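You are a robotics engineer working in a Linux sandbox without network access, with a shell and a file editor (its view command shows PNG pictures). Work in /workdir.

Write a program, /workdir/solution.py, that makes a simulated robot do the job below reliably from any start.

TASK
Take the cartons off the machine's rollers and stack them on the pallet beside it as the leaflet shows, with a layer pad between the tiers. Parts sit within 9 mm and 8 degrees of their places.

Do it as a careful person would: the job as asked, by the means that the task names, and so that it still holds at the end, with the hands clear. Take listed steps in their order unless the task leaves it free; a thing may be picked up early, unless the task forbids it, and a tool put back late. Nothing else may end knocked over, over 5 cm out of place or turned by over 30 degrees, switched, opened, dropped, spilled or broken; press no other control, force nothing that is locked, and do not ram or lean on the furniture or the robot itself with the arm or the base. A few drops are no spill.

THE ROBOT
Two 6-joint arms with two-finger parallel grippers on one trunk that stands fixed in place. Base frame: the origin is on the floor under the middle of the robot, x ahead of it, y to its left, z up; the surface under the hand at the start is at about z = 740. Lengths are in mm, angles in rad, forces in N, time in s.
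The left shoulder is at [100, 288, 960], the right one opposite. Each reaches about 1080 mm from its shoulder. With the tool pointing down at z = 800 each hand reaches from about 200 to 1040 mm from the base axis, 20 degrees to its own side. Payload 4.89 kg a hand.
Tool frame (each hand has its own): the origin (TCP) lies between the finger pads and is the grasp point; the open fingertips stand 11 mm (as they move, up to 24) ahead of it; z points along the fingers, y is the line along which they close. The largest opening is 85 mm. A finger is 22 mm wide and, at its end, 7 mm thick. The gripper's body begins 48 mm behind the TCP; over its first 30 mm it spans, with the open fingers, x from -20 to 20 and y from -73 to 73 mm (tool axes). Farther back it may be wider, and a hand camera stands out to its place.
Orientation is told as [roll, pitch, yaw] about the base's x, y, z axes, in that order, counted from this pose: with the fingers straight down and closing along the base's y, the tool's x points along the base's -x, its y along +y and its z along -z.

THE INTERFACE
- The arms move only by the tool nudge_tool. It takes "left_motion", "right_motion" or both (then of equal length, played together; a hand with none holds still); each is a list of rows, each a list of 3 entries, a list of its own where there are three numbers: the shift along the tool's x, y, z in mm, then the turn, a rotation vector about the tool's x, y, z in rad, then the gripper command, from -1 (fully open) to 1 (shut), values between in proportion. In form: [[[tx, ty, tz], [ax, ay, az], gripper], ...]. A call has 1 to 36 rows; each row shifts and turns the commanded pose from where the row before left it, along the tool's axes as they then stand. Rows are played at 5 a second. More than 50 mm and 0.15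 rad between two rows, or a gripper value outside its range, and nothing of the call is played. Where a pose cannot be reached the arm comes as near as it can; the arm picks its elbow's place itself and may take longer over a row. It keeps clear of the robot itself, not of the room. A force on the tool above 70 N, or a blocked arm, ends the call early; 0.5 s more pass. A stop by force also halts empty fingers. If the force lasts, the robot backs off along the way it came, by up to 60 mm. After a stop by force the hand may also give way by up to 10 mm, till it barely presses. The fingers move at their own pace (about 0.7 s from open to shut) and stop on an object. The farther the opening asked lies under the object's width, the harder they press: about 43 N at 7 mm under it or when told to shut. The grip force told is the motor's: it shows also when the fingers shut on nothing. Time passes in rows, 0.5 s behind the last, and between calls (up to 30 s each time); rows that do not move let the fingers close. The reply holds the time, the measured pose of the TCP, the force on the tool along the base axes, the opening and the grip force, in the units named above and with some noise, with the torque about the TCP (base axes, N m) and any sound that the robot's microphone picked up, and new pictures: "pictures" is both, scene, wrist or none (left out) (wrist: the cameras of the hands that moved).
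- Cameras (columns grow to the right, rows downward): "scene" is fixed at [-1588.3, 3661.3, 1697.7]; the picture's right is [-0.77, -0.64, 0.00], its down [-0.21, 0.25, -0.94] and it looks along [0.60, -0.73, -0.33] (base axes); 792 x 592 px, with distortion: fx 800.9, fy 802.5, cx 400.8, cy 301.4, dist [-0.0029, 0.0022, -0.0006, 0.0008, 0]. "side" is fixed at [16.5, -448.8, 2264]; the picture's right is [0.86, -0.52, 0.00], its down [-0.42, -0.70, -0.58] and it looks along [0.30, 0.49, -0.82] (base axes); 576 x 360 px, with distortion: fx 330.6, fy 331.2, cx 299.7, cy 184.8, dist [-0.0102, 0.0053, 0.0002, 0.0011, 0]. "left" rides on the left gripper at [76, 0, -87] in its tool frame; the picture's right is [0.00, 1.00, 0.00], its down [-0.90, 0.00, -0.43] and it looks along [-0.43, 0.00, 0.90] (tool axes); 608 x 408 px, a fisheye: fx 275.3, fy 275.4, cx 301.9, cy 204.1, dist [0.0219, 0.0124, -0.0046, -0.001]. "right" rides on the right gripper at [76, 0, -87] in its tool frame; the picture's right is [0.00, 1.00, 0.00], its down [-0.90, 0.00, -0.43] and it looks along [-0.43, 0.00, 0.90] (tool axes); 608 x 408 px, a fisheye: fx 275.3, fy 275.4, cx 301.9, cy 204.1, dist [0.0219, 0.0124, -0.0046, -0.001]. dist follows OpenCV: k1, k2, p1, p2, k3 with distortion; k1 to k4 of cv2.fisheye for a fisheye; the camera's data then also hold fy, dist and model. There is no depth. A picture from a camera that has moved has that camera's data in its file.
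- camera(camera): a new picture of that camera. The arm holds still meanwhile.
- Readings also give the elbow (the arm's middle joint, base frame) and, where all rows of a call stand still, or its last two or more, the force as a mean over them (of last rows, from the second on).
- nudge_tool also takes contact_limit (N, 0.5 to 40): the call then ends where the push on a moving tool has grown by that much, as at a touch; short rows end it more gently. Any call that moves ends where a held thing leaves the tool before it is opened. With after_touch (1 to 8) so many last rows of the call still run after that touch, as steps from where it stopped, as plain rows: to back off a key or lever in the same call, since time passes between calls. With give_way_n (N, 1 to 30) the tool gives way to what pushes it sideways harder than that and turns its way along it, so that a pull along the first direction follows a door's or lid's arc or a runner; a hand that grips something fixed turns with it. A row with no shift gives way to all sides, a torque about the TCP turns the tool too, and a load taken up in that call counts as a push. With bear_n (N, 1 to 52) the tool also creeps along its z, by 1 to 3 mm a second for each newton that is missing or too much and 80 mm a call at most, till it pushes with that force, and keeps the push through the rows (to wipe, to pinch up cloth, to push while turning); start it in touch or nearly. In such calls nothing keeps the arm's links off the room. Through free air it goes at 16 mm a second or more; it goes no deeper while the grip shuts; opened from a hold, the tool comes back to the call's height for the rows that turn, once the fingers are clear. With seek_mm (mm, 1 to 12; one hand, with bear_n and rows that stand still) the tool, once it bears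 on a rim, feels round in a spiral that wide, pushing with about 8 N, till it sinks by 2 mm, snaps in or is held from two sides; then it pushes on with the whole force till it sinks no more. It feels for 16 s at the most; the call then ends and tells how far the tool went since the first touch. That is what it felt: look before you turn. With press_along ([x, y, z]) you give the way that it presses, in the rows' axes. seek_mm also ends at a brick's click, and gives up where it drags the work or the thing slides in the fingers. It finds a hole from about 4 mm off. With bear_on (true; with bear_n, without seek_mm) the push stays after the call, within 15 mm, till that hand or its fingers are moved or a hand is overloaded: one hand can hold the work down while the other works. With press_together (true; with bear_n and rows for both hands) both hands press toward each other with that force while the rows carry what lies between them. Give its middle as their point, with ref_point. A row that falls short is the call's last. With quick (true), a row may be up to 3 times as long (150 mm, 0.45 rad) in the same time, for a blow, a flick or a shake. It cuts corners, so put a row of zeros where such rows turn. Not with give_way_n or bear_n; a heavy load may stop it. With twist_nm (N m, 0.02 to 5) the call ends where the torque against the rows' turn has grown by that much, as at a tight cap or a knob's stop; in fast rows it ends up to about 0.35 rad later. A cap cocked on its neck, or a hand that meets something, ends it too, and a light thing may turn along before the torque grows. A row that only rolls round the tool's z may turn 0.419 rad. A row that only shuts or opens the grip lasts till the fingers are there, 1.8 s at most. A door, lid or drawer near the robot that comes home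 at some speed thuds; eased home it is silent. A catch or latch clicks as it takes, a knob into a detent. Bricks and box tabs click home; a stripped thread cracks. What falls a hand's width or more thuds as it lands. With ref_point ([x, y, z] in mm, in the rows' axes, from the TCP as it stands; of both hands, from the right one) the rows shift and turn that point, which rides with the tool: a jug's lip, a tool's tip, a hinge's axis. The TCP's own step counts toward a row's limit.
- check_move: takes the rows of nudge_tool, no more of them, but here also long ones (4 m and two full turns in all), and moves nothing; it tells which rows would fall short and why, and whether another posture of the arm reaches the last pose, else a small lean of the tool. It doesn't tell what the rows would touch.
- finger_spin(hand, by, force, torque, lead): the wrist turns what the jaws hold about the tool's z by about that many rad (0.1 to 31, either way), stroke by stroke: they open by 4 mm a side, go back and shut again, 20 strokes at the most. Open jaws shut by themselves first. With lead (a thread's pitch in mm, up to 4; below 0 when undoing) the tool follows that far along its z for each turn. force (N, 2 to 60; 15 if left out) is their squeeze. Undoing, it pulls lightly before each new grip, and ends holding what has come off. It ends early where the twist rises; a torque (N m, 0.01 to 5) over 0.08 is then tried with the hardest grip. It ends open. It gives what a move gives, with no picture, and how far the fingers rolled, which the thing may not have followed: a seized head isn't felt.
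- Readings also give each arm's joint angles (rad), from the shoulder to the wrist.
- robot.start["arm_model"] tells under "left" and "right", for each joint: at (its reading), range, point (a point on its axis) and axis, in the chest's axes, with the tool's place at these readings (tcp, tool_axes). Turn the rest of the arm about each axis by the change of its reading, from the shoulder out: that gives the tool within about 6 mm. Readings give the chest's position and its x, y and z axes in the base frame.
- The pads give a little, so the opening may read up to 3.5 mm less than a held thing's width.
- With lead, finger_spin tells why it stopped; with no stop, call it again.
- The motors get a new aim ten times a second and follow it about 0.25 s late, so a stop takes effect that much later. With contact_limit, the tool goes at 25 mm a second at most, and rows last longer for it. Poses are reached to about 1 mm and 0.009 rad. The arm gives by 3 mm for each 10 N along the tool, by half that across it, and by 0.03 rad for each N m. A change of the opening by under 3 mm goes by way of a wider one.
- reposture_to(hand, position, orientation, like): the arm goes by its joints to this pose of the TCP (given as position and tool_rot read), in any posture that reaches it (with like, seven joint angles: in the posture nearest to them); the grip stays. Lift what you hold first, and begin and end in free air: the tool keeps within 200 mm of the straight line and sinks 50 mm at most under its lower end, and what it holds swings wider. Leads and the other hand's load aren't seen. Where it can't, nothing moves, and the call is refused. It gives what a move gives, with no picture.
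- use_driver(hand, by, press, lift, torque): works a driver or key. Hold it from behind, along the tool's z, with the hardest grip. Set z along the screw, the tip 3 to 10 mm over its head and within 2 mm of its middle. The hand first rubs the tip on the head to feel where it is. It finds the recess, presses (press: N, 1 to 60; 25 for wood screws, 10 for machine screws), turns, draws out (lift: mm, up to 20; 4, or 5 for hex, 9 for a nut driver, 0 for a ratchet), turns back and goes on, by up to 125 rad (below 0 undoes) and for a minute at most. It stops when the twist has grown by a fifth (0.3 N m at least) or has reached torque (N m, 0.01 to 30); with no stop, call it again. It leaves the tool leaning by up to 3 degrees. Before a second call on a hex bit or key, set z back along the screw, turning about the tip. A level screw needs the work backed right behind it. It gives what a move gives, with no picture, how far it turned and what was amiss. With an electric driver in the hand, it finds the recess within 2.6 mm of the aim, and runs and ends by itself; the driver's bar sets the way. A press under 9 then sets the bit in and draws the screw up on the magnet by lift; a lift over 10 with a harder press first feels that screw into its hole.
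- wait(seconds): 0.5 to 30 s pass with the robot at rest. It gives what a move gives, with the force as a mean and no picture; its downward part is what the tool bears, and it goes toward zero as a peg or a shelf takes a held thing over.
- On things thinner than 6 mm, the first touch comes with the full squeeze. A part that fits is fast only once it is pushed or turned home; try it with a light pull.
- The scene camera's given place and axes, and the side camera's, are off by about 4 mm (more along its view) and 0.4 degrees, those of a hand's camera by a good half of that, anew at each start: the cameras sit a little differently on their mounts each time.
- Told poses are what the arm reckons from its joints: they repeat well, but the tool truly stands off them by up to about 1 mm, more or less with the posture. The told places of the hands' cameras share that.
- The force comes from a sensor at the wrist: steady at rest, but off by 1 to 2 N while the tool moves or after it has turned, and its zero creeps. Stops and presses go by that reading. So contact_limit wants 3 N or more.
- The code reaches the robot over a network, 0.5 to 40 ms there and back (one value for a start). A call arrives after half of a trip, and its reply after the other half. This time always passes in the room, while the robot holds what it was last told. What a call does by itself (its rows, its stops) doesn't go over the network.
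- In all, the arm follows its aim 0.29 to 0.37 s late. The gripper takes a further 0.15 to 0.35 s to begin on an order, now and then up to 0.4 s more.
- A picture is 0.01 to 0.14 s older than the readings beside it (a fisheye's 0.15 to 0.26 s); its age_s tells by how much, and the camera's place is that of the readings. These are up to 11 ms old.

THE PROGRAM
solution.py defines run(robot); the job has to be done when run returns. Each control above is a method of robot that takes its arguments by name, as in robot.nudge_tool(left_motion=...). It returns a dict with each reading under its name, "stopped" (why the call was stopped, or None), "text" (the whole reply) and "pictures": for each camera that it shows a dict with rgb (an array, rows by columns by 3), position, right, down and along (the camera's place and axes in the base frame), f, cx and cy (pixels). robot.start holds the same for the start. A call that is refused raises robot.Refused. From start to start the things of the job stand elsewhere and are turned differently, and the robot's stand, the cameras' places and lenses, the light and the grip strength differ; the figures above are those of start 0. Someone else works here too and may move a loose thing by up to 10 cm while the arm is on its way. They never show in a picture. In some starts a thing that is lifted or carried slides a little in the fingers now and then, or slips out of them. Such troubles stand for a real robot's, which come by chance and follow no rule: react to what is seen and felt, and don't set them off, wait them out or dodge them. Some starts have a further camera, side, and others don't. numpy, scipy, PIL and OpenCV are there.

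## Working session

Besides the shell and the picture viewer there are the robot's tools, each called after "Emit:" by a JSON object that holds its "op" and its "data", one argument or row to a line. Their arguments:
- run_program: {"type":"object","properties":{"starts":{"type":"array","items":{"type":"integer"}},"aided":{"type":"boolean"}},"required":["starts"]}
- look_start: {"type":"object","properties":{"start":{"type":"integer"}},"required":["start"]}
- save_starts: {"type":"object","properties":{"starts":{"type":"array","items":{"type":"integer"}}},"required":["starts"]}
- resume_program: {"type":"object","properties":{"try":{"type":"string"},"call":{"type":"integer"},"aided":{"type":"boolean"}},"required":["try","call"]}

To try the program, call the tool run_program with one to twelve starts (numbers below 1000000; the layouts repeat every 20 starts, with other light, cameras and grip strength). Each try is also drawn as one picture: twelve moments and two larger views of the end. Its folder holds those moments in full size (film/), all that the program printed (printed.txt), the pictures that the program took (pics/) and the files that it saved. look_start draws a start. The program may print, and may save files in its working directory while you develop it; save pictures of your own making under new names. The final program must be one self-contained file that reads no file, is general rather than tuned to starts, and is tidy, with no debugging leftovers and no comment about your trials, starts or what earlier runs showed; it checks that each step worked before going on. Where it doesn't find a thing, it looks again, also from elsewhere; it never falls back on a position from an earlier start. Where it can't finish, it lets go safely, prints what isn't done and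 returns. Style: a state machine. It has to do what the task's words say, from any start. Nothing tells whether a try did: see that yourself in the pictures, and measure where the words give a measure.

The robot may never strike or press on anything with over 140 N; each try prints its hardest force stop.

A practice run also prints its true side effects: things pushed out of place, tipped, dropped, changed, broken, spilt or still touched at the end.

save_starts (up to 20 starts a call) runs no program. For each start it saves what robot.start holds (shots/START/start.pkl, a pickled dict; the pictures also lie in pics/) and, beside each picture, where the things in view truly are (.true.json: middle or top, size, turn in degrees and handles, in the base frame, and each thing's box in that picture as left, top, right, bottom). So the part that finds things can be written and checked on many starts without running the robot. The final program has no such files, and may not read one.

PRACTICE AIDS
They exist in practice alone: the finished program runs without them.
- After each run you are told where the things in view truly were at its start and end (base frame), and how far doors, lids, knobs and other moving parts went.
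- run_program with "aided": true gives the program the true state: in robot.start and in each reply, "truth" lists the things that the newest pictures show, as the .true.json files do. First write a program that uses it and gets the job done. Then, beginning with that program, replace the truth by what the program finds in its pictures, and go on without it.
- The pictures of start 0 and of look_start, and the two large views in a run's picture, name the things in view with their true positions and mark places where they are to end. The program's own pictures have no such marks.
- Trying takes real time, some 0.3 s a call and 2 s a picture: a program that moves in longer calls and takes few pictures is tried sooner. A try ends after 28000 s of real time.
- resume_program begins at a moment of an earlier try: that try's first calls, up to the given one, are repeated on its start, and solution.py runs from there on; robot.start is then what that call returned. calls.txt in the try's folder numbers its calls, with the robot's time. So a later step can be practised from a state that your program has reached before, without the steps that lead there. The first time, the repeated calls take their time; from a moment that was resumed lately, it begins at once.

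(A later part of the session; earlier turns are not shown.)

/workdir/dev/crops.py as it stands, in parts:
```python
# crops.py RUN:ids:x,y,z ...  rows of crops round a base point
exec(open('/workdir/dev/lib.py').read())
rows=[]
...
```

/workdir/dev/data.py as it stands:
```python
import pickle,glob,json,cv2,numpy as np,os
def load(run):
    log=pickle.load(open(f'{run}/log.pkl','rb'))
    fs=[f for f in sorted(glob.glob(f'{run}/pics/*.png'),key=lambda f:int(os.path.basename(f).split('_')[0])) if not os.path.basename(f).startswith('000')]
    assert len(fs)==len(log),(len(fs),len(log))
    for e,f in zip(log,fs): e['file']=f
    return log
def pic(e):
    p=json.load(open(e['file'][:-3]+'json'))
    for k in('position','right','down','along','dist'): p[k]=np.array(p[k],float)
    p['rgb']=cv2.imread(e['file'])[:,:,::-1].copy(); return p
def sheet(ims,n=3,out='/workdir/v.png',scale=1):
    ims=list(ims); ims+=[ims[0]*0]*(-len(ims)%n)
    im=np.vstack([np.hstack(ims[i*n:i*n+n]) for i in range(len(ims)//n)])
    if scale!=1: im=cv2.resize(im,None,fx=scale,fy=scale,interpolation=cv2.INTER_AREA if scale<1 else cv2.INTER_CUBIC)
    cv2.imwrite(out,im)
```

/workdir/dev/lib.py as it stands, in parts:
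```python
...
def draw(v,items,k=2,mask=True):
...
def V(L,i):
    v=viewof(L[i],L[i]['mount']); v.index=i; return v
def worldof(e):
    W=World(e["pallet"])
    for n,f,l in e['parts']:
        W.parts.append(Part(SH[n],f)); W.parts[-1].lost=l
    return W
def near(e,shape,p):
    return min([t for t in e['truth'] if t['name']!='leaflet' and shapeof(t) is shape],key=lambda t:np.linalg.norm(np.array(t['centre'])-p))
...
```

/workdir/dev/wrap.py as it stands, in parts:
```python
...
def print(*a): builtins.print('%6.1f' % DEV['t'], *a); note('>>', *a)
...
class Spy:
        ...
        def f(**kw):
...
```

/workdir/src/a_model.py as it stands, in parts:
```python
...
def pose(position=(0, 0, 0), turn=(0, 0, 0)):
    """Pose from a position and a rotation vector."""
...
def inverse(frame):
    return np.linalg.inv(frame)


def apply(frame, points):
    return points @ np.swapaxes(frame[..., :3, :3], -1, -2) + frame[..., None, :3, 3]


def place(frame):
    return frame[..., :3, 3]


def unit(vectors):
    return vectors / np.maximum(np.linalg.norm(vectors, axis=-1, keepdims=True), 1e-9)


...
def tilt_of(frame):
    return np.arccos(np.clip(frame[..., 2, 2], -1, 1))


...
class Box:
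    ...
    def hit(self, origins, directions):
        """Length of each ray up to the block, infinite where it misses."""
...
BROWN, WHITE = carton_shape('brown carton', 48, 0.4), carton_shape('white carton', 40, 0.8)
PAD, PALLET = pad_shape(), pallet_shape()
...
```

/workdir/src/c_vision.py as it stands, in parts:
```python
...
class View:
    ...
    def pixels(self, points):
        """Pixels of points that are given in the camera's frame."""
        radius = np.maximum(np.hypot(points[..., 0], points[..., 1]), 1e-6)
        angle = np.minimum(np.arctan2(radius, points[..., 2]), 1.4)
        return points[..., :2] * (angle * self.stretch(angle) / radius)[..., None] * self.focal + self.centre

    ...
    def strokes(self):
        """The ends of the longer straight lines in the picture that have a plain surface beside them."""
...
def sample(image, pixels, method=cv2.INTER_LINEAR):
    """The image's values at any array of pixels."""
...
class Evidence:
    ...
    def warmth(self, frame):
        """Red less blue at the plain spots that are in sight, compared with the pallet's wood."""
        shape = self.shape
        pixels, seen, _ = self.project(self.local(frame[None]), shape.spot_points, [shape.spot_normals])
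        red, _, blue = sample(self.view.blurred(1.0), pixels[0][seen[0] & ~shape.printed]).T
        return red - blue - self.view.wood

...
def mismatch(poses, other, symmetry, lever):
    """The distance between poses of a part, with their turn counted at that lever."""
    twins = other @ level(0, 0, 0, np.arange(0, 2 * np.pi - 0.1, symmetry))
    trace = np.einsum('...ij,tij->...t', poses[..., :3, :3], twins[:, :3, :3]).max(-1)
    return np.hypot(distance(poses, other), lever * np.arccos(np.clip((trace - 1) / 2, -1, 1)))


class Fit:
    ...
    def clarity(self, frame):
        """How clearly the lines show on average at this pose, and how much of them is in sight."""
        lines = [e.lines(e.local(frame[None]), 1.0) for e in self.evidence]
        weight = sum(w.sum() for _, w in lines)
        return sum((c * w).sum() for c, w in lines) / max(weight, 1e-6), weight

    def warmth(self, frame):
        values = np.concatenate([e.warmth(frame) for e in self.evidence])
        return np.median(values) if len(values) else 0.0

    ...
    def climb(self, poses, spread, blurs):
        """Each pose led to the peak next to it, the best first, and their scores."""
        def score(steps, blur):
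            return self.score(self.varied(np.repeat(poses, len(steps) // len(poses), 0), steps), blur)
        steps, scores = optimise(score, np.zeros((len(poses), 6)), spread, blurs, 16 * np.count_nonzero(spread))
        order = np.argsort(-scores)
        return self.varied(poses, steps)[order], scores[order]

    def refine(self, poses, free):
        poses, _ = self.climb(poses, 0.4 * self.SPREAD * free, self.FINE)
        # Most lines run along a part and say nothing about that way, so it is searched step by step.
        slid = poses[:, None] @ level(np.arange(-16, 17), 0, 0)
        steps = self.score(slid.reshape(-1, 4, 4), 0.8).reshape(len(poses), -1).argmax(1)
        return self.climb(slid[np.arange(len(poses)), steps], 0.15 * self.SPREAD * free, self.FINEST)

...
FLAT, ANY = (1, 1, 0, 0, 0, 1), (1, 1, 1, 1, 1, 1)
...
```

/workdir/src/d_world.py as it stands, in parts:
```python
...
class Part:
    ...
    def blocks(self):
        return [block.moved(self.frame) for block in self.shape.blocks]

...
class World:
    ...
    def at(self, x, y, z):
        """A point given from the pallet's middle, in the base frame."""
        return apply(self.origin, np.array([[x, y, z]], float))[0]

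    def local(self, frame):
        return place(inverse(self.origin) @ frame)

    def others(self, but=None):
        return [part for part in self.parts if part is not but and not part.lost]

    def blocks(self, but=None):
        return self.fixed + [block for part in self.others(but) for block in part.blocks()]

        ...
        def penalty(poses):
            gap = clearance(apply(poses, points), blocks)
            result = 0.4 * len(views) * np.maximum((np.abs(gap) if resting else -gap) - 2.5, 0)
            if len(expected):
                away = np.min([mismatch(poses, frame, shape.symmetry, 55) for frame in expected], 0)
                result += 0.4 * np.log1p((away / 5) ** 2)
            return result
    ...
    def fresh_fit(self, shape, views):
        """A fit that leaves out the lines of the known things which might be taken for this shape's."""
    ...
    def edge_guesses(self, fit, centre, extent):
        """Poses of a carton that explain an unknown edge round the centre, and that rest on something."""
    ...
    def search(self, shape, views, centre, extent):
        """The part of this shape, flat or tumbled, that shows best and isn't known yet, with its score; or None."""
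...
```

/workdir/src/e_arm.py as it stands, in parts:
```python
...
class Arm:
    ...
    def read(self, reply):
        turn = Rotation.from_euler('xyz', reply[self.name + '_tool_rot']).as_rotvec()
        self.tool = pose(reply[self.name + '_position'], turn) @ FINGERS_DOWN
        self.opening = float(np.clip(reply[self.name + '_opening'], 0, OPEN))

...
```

View /workdir/v.png

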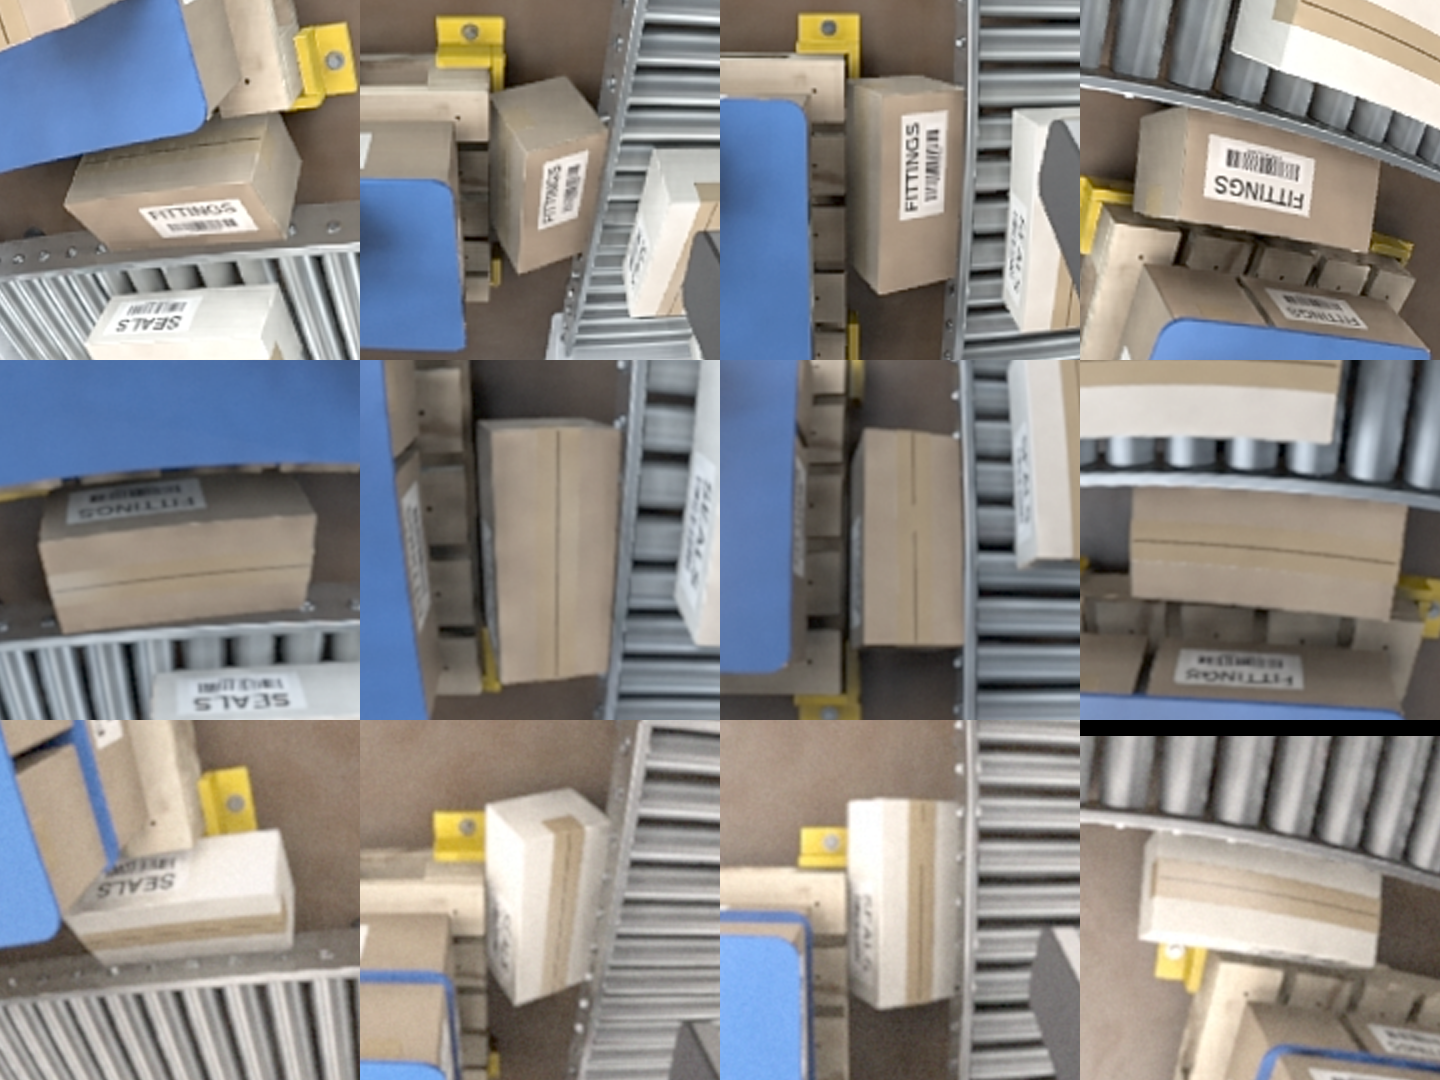

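```bash
cd /workdir && cat > /tmp/a.py <<'E'
exec(open('/workdir/dev/lib.py').read())
L=load('runs/019_start157'); p=(603,99,774)
print(near(L[74],BROWN,p))
for ids in (range(74,78),range(78,82),range(82,86),range(86,90),range(64,68)):
    views=[V(L,i) for i in ids]; W=worldof(L[ids[0]])
    fit=W.fresh_fit(BROWN,views); t=near(L[ids[0]],BROWN,p); t=near(L[74],BROWN,p) if ids[0]>70 else t
    g=np.array([pose(t['centre'],(np.radians(t['tilt'])*s,0,0)) for s in (1,-1)])
    poses,sc=fit.climb(g,fit.SPREAD*.5,fit.ROUGH); poses,sc=fit.refine(poses,ANY); f=poses[0]
    print(ids[0],W.local(f),np.degrees(tilt_of(f)),f[2,0],sc,'%.2f %.0f'%fit.clarity(f),'pen',fit.penalty(f[None]),'warm %.2f'%fit.warmth(f),[(p.shape.name[0],W.local(p.frame)) for p in W.parts if p.lost])
    c=W.at(-100,110,800) if ids[0]==74 else place(f)
    g=W.edge_guesses(fit,c,(135,135)); mm=mismatch(g,f,np.pi,60); print('   ',len(g),np.sort(mm)[:3],np.argsort(mm)[:3])
    r=W.search(BROWN,views,c,(135,135)); print('   ',r and (r[0],W.local(r[1].frame),np.degrees(tilt_of(r[1].frame))))
    if ids[0]==74: sheet([draw(v,[(BROWN,f,W.blocks())],1,False) for v in views],2)
E
OMP_NUM_THREADS=1 python3 /tmp/a.py
```

```text
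{'name': 'small brown carton', 'centre': [603.0, 99.0, 774.0], 'size': [110.0, 50.0, 48.0], 'yaw': 0.0, 'tilt': 68, 'foot_top_z': [740.0, 808.0]}
74 [-32.7 130.  775.9] 66.56756528369927 -0.04490242706357484 [13.4  9.2] 0.37 108 pen [0.8] warm -0.06 [('b', array([-175. ,  105.2,  774.5]))]
    1500 [45.3 45.5 49.8] [1299  682  958]
    (np.float64(10.289916846339334), array([-73.3, 135.7, 776.3]), np.float64(99.02383127813606))
78 [-32.5 133.6 777. ] 74.49656714413806 -0.05652089078707218 [12.5 -3.9] 0.47 60 pen [0.] warm -0.01 [('b', array([-30.8, 129.7, 768.7]))]
    1500 [61. 65. 66.] [ 767  895 1123]
    None
82 [-30.8 134.  779.2] 75.04161748058094 0.03160504941745378 [6.9 6.8] 0.47 33 pen [0.] warm -0.07 [('b', array([-30.8, 129.7, 768.7]))]
    1202 [25.4 29.1 29.8] [743 549 360]
    None
86 [-31.2 130.  775.8] 65.94879634073435 -0.04944671770608676 [ 8.2 -1. ] 0.51 32 pen [0.] warm 0.04 [('b', array([-30.8, 129.7, 768.7]))]
    1500 [19.5 21.  24.6] [176 154 261]
    None
64 [-15.8 124.3 774.9] 88.99416079646707 -0.1393566123162217 [16.5 11.5] 0.67 44 pen [1.7] warm 0.04 [('b', array([-20.2, 158.5, 844.8]))]
    1500 [37.2 37.3 37.6] [367 401 769]
    (np.float64(8.23503232046131), array([-53.6, 140. , 771.2]), np.float64(86.58241773795586))
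```

```bash
cd /workdir && cat > /tmp/a.py <<'E'
exec(open('/workdir/dev/lib.py').read())
L=load('runs/019_start157'); p=np.array((603,99,774.))
ids=range(74,78); views=[V(L,i) for i in ids]; W=worldof(L[ids[0]]); fit=W.fresh_fit(BROWN,views)
g=np.array([pose(p,(np.radians(68)*s,0,0)) for s in (1,-1)])
poses,sc=fit.climb(g,fit.SPREAD*.5,fit.ROUGH); poses,sc=fit.refine(poses,ANY); f=poses[0]
rows=[[],[],[]]
for v,e in zip(views,fit.evidence):
    c=(v.pixels(apply(inverse(v.frame),p[None]))[0]*2).astype(int)
    def crop(a): return cv2.copyMakeBorder(a,600,600,600,600,0)[c[1]+420:c[1]+780,c[0]+420:c[0]+780]
    rows[0].append(crop(draw(v,[(BROWN,f,W.blocks())],2,False)))
    im=draw(v,[],2,False)
    for s in v.strokes(): cv2.line(im,(s[0]*2).astype(int).tolist(),(s[1]*2).astype(int).tolist(),(0,0,255),1)
    rows[1].append(crop(im))
    rows[2].append(crop(draw(v,[],2,False)//2+cv2.resize((e.sight<150).astype(np.uint8)*120,None,fx=4,fy=4,interpolation=0)[...,None]))
cv2.imwrite('v.png',np.vstack([np.hstack(r) for r in rows]))
E
OMP_NUM_THREADS=1 python3 /tmp/a.py
```

```text
(no output)
```

View /workdir/v.png

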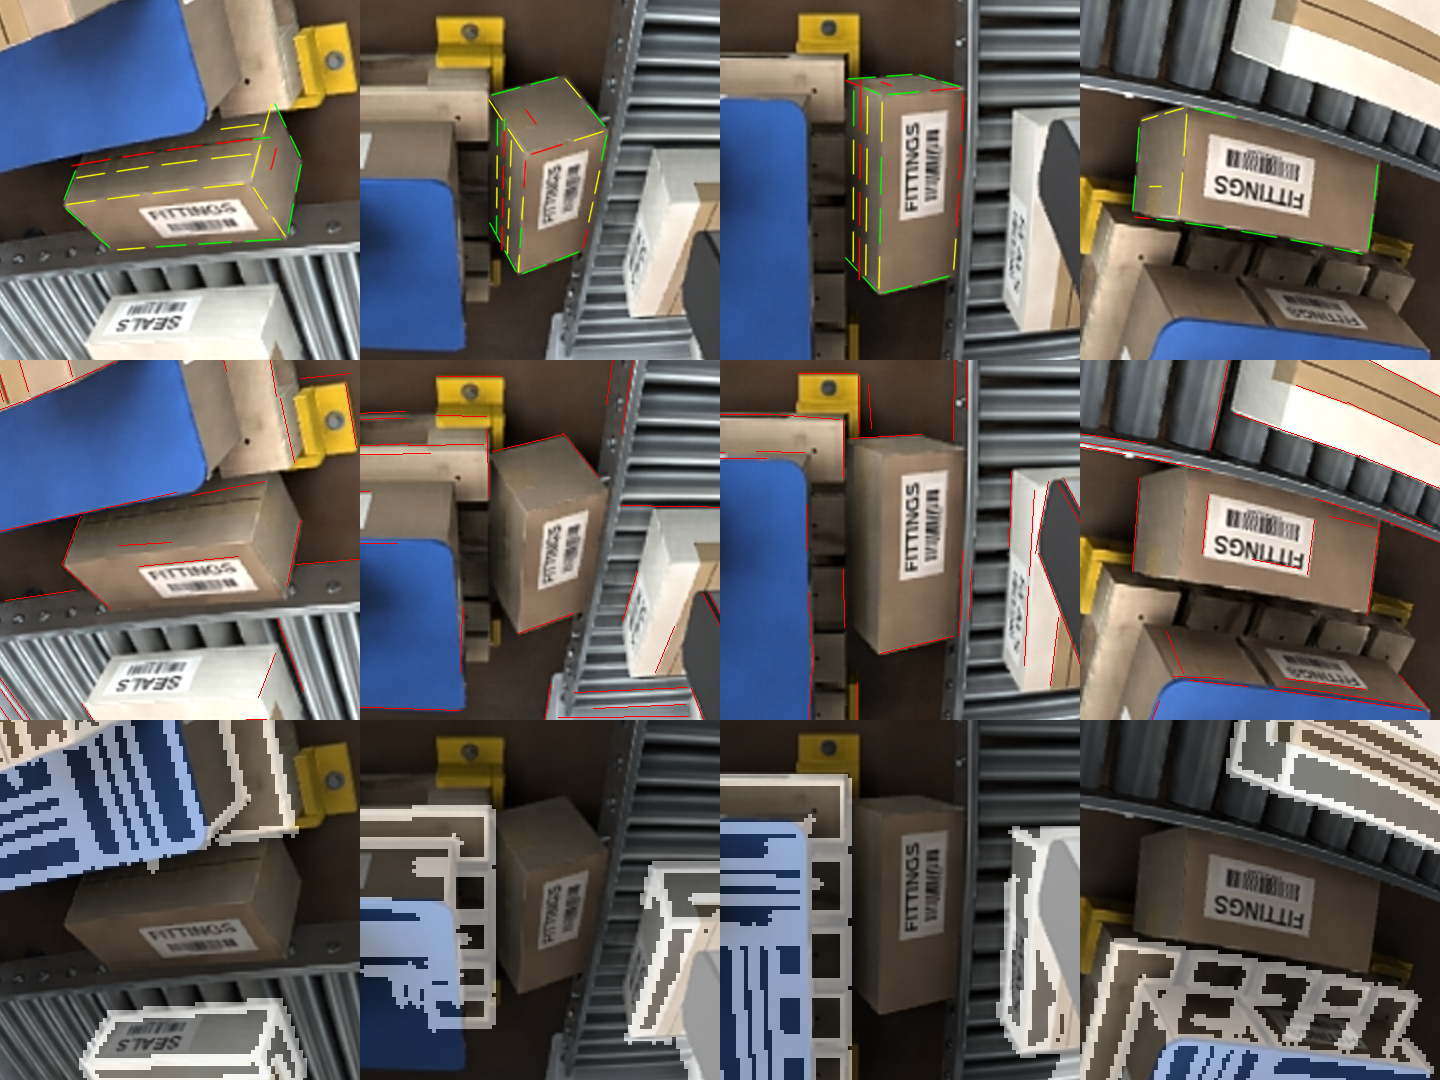

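```bash
cd /workdir && cat > /tmp/a.py <<'E'
exec(open('/workdir/dev/lib.py').read())
out=[]
def face(v,f,shape,side):
    x,z=np.meshgrid(np.arange(-60,60.01,.25),np.arange(30,-30.01,-.25))
    P=np.stack([-side*x,0*x+side*25,z],-1)
    px=v.pixels(apply(inverse(v.frame)@f,P.reshape(-1,3))).reshape(x.shape+(2,))
    im=np.ascontiguousarray(sample(v.rgb,px)[:,:,::-1].clip(0,255).astype(np.uint8))
    for k in range(-50,51,10): cv2.line(im,(240+4*k,0),(240+4*k,12),(0,0,255))
    for k in range(-20,21,10): cv2.line(im,(0,120+4*k),(12,120+4*k),(0,0,255))
    return im
for run,ids in (('017_start139',(26,27,28,29,32,33,34,35,108,109,110,111)),('015_start116',(44,45,46,47,109,110,111,112))):
    L=load('runs/'+run)
    for i in ids:
        v=V(L,i); j=next(k for k in range(i,len(L)) if L[k]['tag']!='SEARCH'); W=worldof(L[j]); best=None
        for p in W.others():
            if p.shape is PAD: continue
            for side in (1,-1):
                c=place(p.frame@pose((0,25*side,0))); d=place(v.frame)-c; cos=side*p.frame[:3,1]@unit(d)
                px=v.pixels(apply(inverse(v.frame),c[None]))[0]
                if cos>0.55 and 60<px[0]<550 and 30<px[1]<240 and np.linalg.norm(d)<300 and min(b.hit(place(v.frame),-unit(d)[None])[0] for b in W.blocks(p))>np.linalg.norm(d): out.append((p.shape.name,cos,face(v,p.frame,p.shape,side)))
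out.sort(key=lambda o:(o[0],-o[1])); b=[o[2] for o in out if 'brown' in o[0]][:9]; w=[o[2] for o in out if 'white' in o[0]][:3]
sheet(b+w,3)
E
OMP_NUM_THREADS=1 python3 /tmp/a.py
```

```text
(no output)
```

View /workdir/v.png

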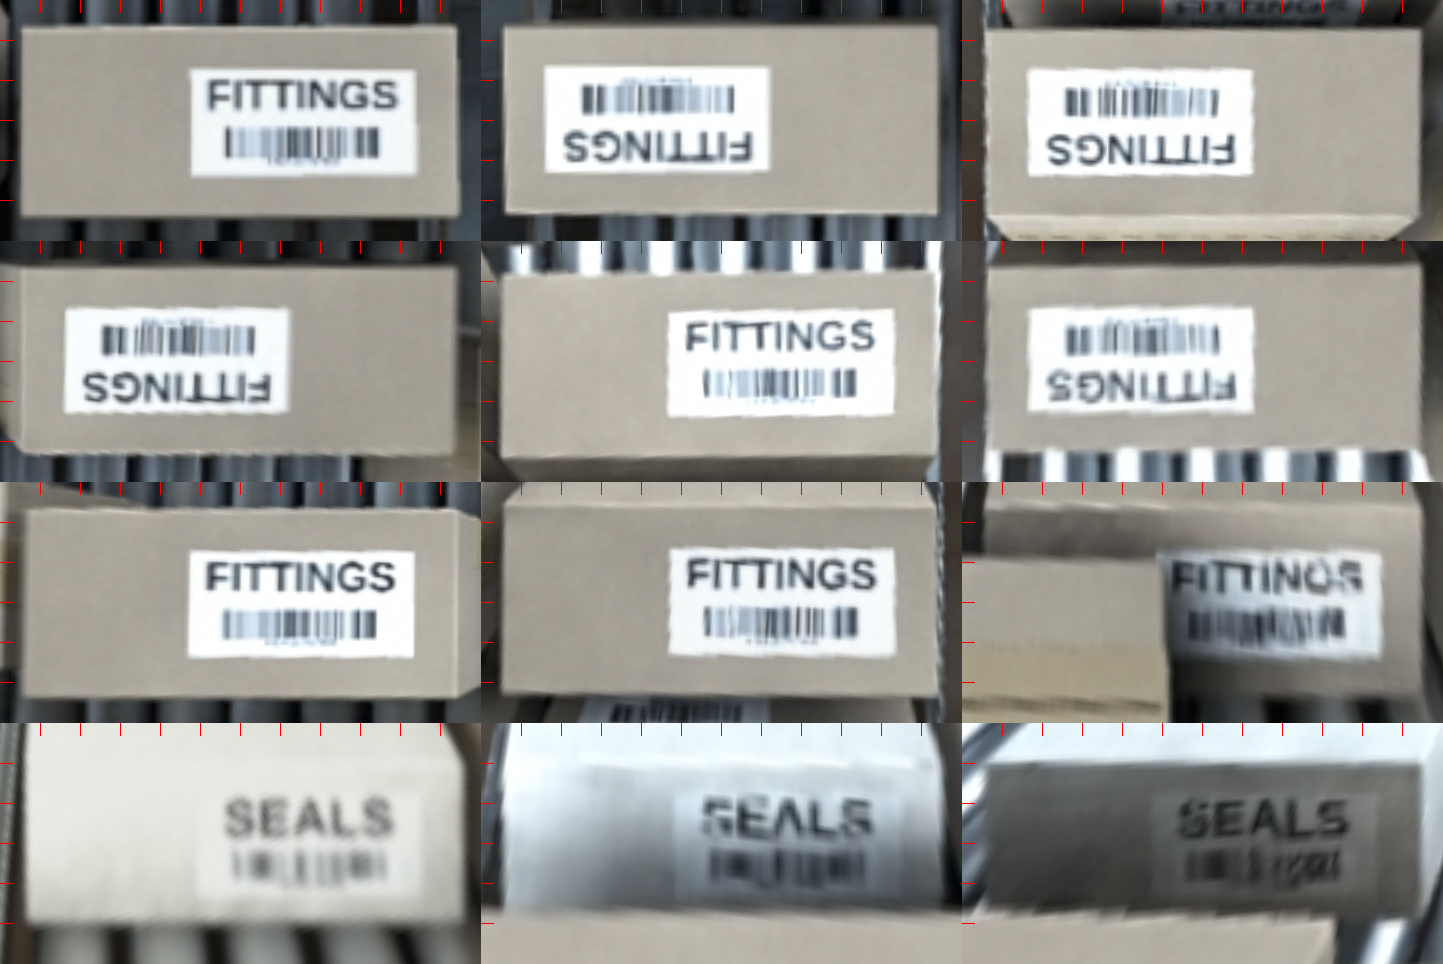

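```bash
cd /workdir; ls; wc -l src/*.py
```

```text
dev
leaf18.png
leaf5.png
m_left.png
m_right.png
m_side.png
pics
runs
shots
solution.py
src
start0
summ.py
summ2.py
v.png
v2.png
  228 src/a_model.py
   81 src/b_hand.py
  371 src/c_vision.py
  299 src/d_world.py
  138 src/e_arm.py
  274 src/f_plan.py
  426 src/g_job.py
 1817 total
```

```bash
cd /workdir; cat src/a_model.py src/b_hand.py
```

```text
"""Stack the cartons from the rollers on the pallet: three pinwheel tiers with a layer pad between.

Lengths are in mm, angles in rad. A pose is a 4 x 4 matrix; most helpers also take stacks of them.
The hand cameras find and follow every part by fitting a model of its edges to the pictures.
"""
import collections
import enum
import functools
import itertools

import cv2
import numpy as np
from scipy.spatial.transform import Rotation

RNG = np.random.default_rng(0)

# ---------------------------------------------------------------- geometry


def pose(position=(0, 0, 0), turn=(0, 0, 0)):
    """Pose from a position and a rotation vector."""
    position, turn = np.broadcast_arrays(np.asarray(position, float), np.asarray(turn, float))
    result = np.zeros(position.shape[:-1] + (4, 4))
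    rotation = Rotation.from_rotvec(turn.reshape(-1, 3).copy()).as_matrix()
    result[..., :3, :3] = rotation.reshape(turn.shape + (3,))
    result[..., :3, 3] = position
    result[..., 3, 3] = 1
    return result


def level(x, y, z, yaw=0.0):
    """Pose that is turned about the vertical only."""
    x, y, z, yaw = np.broadcast_arrays(x, y, z, yaw)
    return pose(np.stack([x, y, z], -1), np.stack([0 * yaw, 0 * yaw, yaw], -1))


def shifted(frame, shift):
    return pose(shift) @ frame


def turned(frame, turn):
    """The frame turned about its own origin by a rotation vector in base axes."""
    result = pose(turn=turn) @ frame
    result[..., :3, 3] = frame[..., :3, 3]
    return result


def inverse(frame):
    return np.linalg.inv(frame)


def apply(frame, points):
    return points @ np.swapaxes(frame[..., :3, :3], -1, -2) + frame[..., None, :3, 3]


def place(frame):
    return frame[..., :3, 3]


def unit(vectors):
    return vectors / np.maximum(np.linalg.norm(vectors, axis=-1, keepdims=True), 1e-9)


def distance(a, b):
    return np.linalg.norm(place(a) - place(b), axis=-1)


def turn_between(a, b):
    """Rotation vector, in a's axes, that leads from a to b."""
    return Rotation.from_matrix(a[:3, :3].T @ b[:3, :3]).as_rotvec()


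def yaw_of(frame):
    return np.arctan2(-frame[..., 0, 1], frame[..., 1, 1])


def tilt_of(frame):
    return np.arccos(np.clip(frame[..., 2, 2], -1, 1))


def wrap(angle, period=2 * np.pi):
    return (angle + period / 2) % period - period / 2


def between(a, b, step, angle):
    """Evenly spaced poses that lead from a to b; b is the last of them."""
    turn = turn_between(a, b)
    count = max(1, int(np.ceil(max(distance(a, b) / step, np.linalg.norm(turn) / angle))))
    share = np.arange(1, count + 1)[:, None] / count
    result = a @ pose(turn=share * turn)
    result[:, :3, 3] = place(a) + share * (place(b) - place(a))
    return result


def grid(*axes):
    return np.stack(np.meshgrid(*axes, indexing='ij'), -1).reshape(-1, len(axes)).astype(float)


class Box:
    """A solid block, given by two opposite corners in a frame."""

    def __init__(self, low, high, frame=np.eye(4)):
        low, high = np.asarray(low, float), np.asarray(high, float)
        self.half = np.abs(high - low) / 2
        self.frame = frame @ pose((low + high) / 2)
        self.key = self.frame.tobytes() + self.half.tobytes()

    def moved(self, frame):
        return Box(-self.half, self.half, frame @ self.frame)

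    def gap(self, points):
        """Distance of each point from the block, below zero inside it."""
        excess = np.abs((points - place(self.frame)) @ self.frame[:3, :3]) - self.half
        return np.linalg.norm(np.maximum(excess, 0), axis=-1) + np.minimum(excess.max(-1), 0)

    def hit(self, origins, directions):
        """Length of each ray up to the block, infinite where it misses."""
        origins = ((origins - place(self.frame)) @ self.frame[:3, :3]).astype(np.float32)
        directions = directions @ self.frame[:3, :3].astype(np.float32) + np.float32(1e-9)
        enter, leave = -np.inf, np.inf
        for k, half in enumerate(self.half.tolist()):
            a = (-half - origins[..., k]) / directions[..., k]
            b = (half - origins[..., k]) / directions[..., k]
            enter, leave = np.maximum(enter, np.minimum(a, b)), np.minimum(leave, np.maximum(a, b))
        return np.where((enter <= leave) & (enter > 0), enter, np.inf)

    def skin(self, spacing):
        """Points all over the block's surface."""
        points = grid(*(np.linspace(-1, 1, 1 + int(np.ceil(2 * h / spacing))) for h in self.half))
        return apply(self.frame, points[np.abs(points).max(1) == 1] * self.half)


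# ---------------------------------------------------------------- the parts and the station

# Kinds of line: a border between two colours, a thin dark line, and a dark line that stops half way.
EDGE, SEAM, SEAM_END = range(3)


class Shape:
    """A kind of part: its solid blocks, and the lines and plain spots that a camera sees on it.

    The origin is the middle of the main block, x runs along it and z is up.
    """

    def __init__(self, name, size, symmetry):
        self.name, self.half, self.symmetry = name, np.array(size) / 2, symmetry
        self.blocks = [Box(-self.half, self.half)]
        self.lines, self.spots = [], []
        self.tint = np.eye(3, dtype=np.float32)     # the colour differences that its edges are told by
        self.softness = 1.0                         # how wide such edges come out in a picture

    def add_line(self, start, end, normals, weight=1.0, kind=EDGE, piece=28):
        """A line on the faces with these normals."""
        start, end = np.array(start, float), np.array(end, float)
        count = int(np.ceil(np.linalg.norm(end - start) / piece))
        for k in range(count):
            share = (k + np.linspace(0.14, 0.86, 4))[:, None] / count
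            self.lines.append((start + share * (end - start), (normals * 2)[:2], weight, kind))

    def add_spots(self, points, normal, printed=False):
        self.spots += [(point, normal, printed) for point in points]

    def finish(self):
        self.line_points, self.line_normals, self.weight, self.kind = map(np.array, zip(*self.lines))
        self.spot_points, self.spot_normals, self.printed = map(np.array, zip(*self.spots))
        self.hull = np.concatenate([block.skin(19) for block in self.blocks])
        return self

    def samples(self):
        """The points along the lines, and the normals of the two faces at each."""
        return self.line_points.reshape(-1, 3), np.repeat(self.line_normals, 4, 0).swapaxes(0, 1)


UP = np.array([0.0, 0.0, 1.0])
TAPE, ROUNDING = 8.75, 0.45     # half the tape's width; how far within a carton's block its edges show
KNOB_RADIUS, KNOB_HEIGHT = 10.0, 19.0


def carton_shape(name, height, tape_weight):
    shape = Shape(name, (110, 50, height), np.pi)
    half, axis = shape.half, np.eye(3)
    for i, j, k in ((0, 1, 2), (1, 2, 0), (2, 0, 1)):
        for a, b in grid((-1, 1), (-1, 1)):
            middle = (half - ROUNDING) * (a * axis[j] + b * axis[k])
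            shape.add_line(middle - half * axis[i], middle + half * axis[i], [a * axis[j], b * axis[k]])
    x, y, z = half
    shape.add_line((-x, 0, z), (x, 0, z), [UP], 2.0, SEAM)
    shape.add_spots(grid((-44, -15, 15, 44), (-17, 17), (z,)), UP)
    shape.add_spots(grid((-44, -15, 15, 44), (-17, 17), (-z,)), -UP)
    for side in (-1, 1):
        shape.add_line((-x, side * TAPE, z), (x, side * TAPE, z), [UP], tape_weight)
        shape.add_line((side * (x - 6.5), 0, z), (side * (x + 5.5), 0, z), [UP], 3.0, SEAM_END)
        shape.add_line((side * x, -TAPE, z - 15), (side * x, TAPE, z - 15), [side * axis[0]], tape_weight)
        shape.add_spots(grid((side * x,), (-14, 14), (-11, 4)), side * axis[0])
        shape.add_spots(grid(side * np.array((24, 44)), (side * y,), (-10, 10)), side * axis[1])
        shape.add_spots(grid(side * np.array((-8, -30)), (side * y,), (-6, 6)), side * axis[1], True)
    return shape.finish()


def pad_shape():
    shape = Shape('pad', (170, 170, 3), np.pi / 2)
    z = shape.half[2]
    shape.tint, shape.softness = np.array([(-0.5, 0.03), (0, 0.03), (0.5, 0.03)], np.float32), 2.0
    shape.blocks.append(Box((-KNOB_RADIUS, -KNOB_RADIUS, z), (KNOB_RADIUS, KNOB_RADIUS, z + KNOB_HEIGHT)))
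    for k in range(4):
        start, end = apply(level(0, 0, z, k * np.pi / 2), np.array([(85, -75, 0), (85, 75, 0)]))
        shape.add_line(start, end, [UP], piece=30)
    shape.add_spots([p for p in grid((-70, 0, 70), (-70, 0, 70), (z,)) if p[:2].any()], UP)
    shape.add_spots(grid((-35, 35), (-35, 35), (z,)), UP)
    return shape.finish()


def pallet_shape():
    shape = Shape('pallet', (200, 200, 38), np.pi)
    z, boards = shape.half[2], 41.25 * np.arange(-2, 3)
    for x in boards:
        for side in (-1, 1):
            shape.add_line((x + side * 17.5, -100, z), (x + side * 17.5, 100, z), [UP], piece=40)
            shape.add_line((x - 17.5, side * 100, z), (x + 17.5, side * 100, z), [UP], 2.0, piece=40)
    shape.add_spots(grid(boards, (-92, -40, 40, 92), (z,)), UP)
    return shape.finish()


BROWN, WHITE = carton_shape('brown carton', 48, 0.4), carton_shape('white carton', 40, 0.8)
PAD, PALLET = pad_shape(), pallet_shape()
TABLE_Z, PALLET_Z, ROLLERS_Z = 740.0, 778.0, 792.0
WALL_Y = -670.0                 # from the pallet's middle

# ---------------------------------------------------------------- the robot's build

FINGERS_DOWN = pose(turn=(0, np.pi, 0))
OPEN = 85.0


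def tip_length(opening):
    """How far the fingertips stand ahead of the TCP."""
    return np.sqrt(57.5 ** 2 - (37 - (OPEN - opening) / 2) ** 2) - 33


def gripper_blocks(opening):
    """The fingers, their links and the palm, in the tool frame."""
    y, tip = opening / 2, tip_length(opening)
    blocks = [Box((-30, -40, -95), (30, 40, -63))]
    for s in (-1, 1):
        blocks += [Box((-11, s * y, tip - 6), (11, s * (y + 7), tip)),
                   Box((-11, s * y, tip - 38), (11, s * (y + 12), tip - 6)),
                   Box((-13, s * (y + 3), tip - 55), (13, s * (y + 30), tip - 42))]
        for width, (y0, z0), (y1, z1) in ((19, (13, -77), (y + 7, tip - 44)),
                                          (13, (63, -84), (y + 25, tip - 50))):
            frame = pose((0, s * y0, z0), (-s * np.arctan2(y1 - y0, z1 - z0), 0, 0))
            blocks.append(Box((-width, -7, -5), (width, 7, np.hypot(y1 - y0, z1 - z0) + 5), frame))
    return blocks


def hand_points(opening):
    """Points all over the hand, with its camera and the wrist, in the tool frame."""
    behind = [Box((-20, -opening / 2 - 31, -78), (20, opening / 2 + 31, -48)),
              Box((-56, -20, -123), (-35, 20, -85)), Box((40, -20, -122), (104, 20, -80))]
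    angle, z = grid(np.linspace(0, 2 * np.pi, 12, endpoint=False), np.arange(-240, -80, 22)).T
    return np.concatenate([block.skin(8 if block.half[0] < 12 else 16)
                           for block in gripper_blocks(opening) + behind]
                          + [np.stack([42 * np.cos(angle), 42 * np.sin(angle), z], -1)])


def stance(tool):
    """A tool pose as x, y, z, two leans and the yaw. Paths that are straight in these never wind up the wrist."""
    upright = tool @ FINGERS_DOWN
    quaternion = Rotation.from_matrix(upright[:3, :3]).as_quat()
    yaw = wrap(2 * np.arctan2(quaternion[2], quaternion[3]))
    return np.r_[place(tool), turn_between(level(0, 0, 0, yaw), upright)[:2], yaw]


def tool_pose(stances):
    x, y, z, roll, pitch, yaw = np.moveaxis(np.asarray(stances, float), -1, 0)
    return level(x, y, z, yaw) @ pose(turn=np.stack([roll, pitch, 0 * yaw], -1)) @ FINGERS_DOWN


def lean_of(tools):
    return np.pi - tilt_of(tools)


def posture(side, tools):
    """Whether the arm (side 1: left, -1: right) reaches these tool poses, and where its wrist joints then are."""
    base = np.array([60.0, 420.0 * side, 960.0])
    wrist = place(tools) - 242 * tools[..., :3, 2] - base
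    radius = np.maximum(np.hypot(wrist[..., 0], wrist[..., 1]), 135)
    heading = np.arctan2(wrist[..., 1], wrist[..., 0]) + side * np.arcsin(134 / radius)
    normal = np.stack([-np.sin(heading), np.cos(heading), 0 * heading], -1)
    link = np.cross(tools[..., :3, 2], normal)
    link /= np.maximum(np.linalg.norm(link, axis=-1, keepdims=True), 1e-6)
    forearm = wrist - 100 * link + 134 * side * normal
    span = np.linalg.norm(forearm, axis=-1)
    unwound = ((link * tools[..., :3, 0]).sum(-1) < np.cos(0.3)) & (np.abs(yaw_of(tools)) < 2.7)
    off_trunk = np.linalg.norm((wrist + base)[..., :2], axis=-1) > 260
    joints = np.stack([wrist, wrist - 100 * link, forearm], -2) + base
    return (span > 150) & (span < 803) & unwound & off_trunk, joints


def approach_of(tools):
    """The steepest way down along which the open fingers slide past what lies between them."""
    closing = tools[..., :3, 1]
    way = closing * closing[..., 2:] - UP
    return way / np.linalg.norm(way, axis=-1, keepdims=True)


def backed_off(tool, length):
    return shifted(tool, -np.multiply.outer(length, approach_of(tool)))
```

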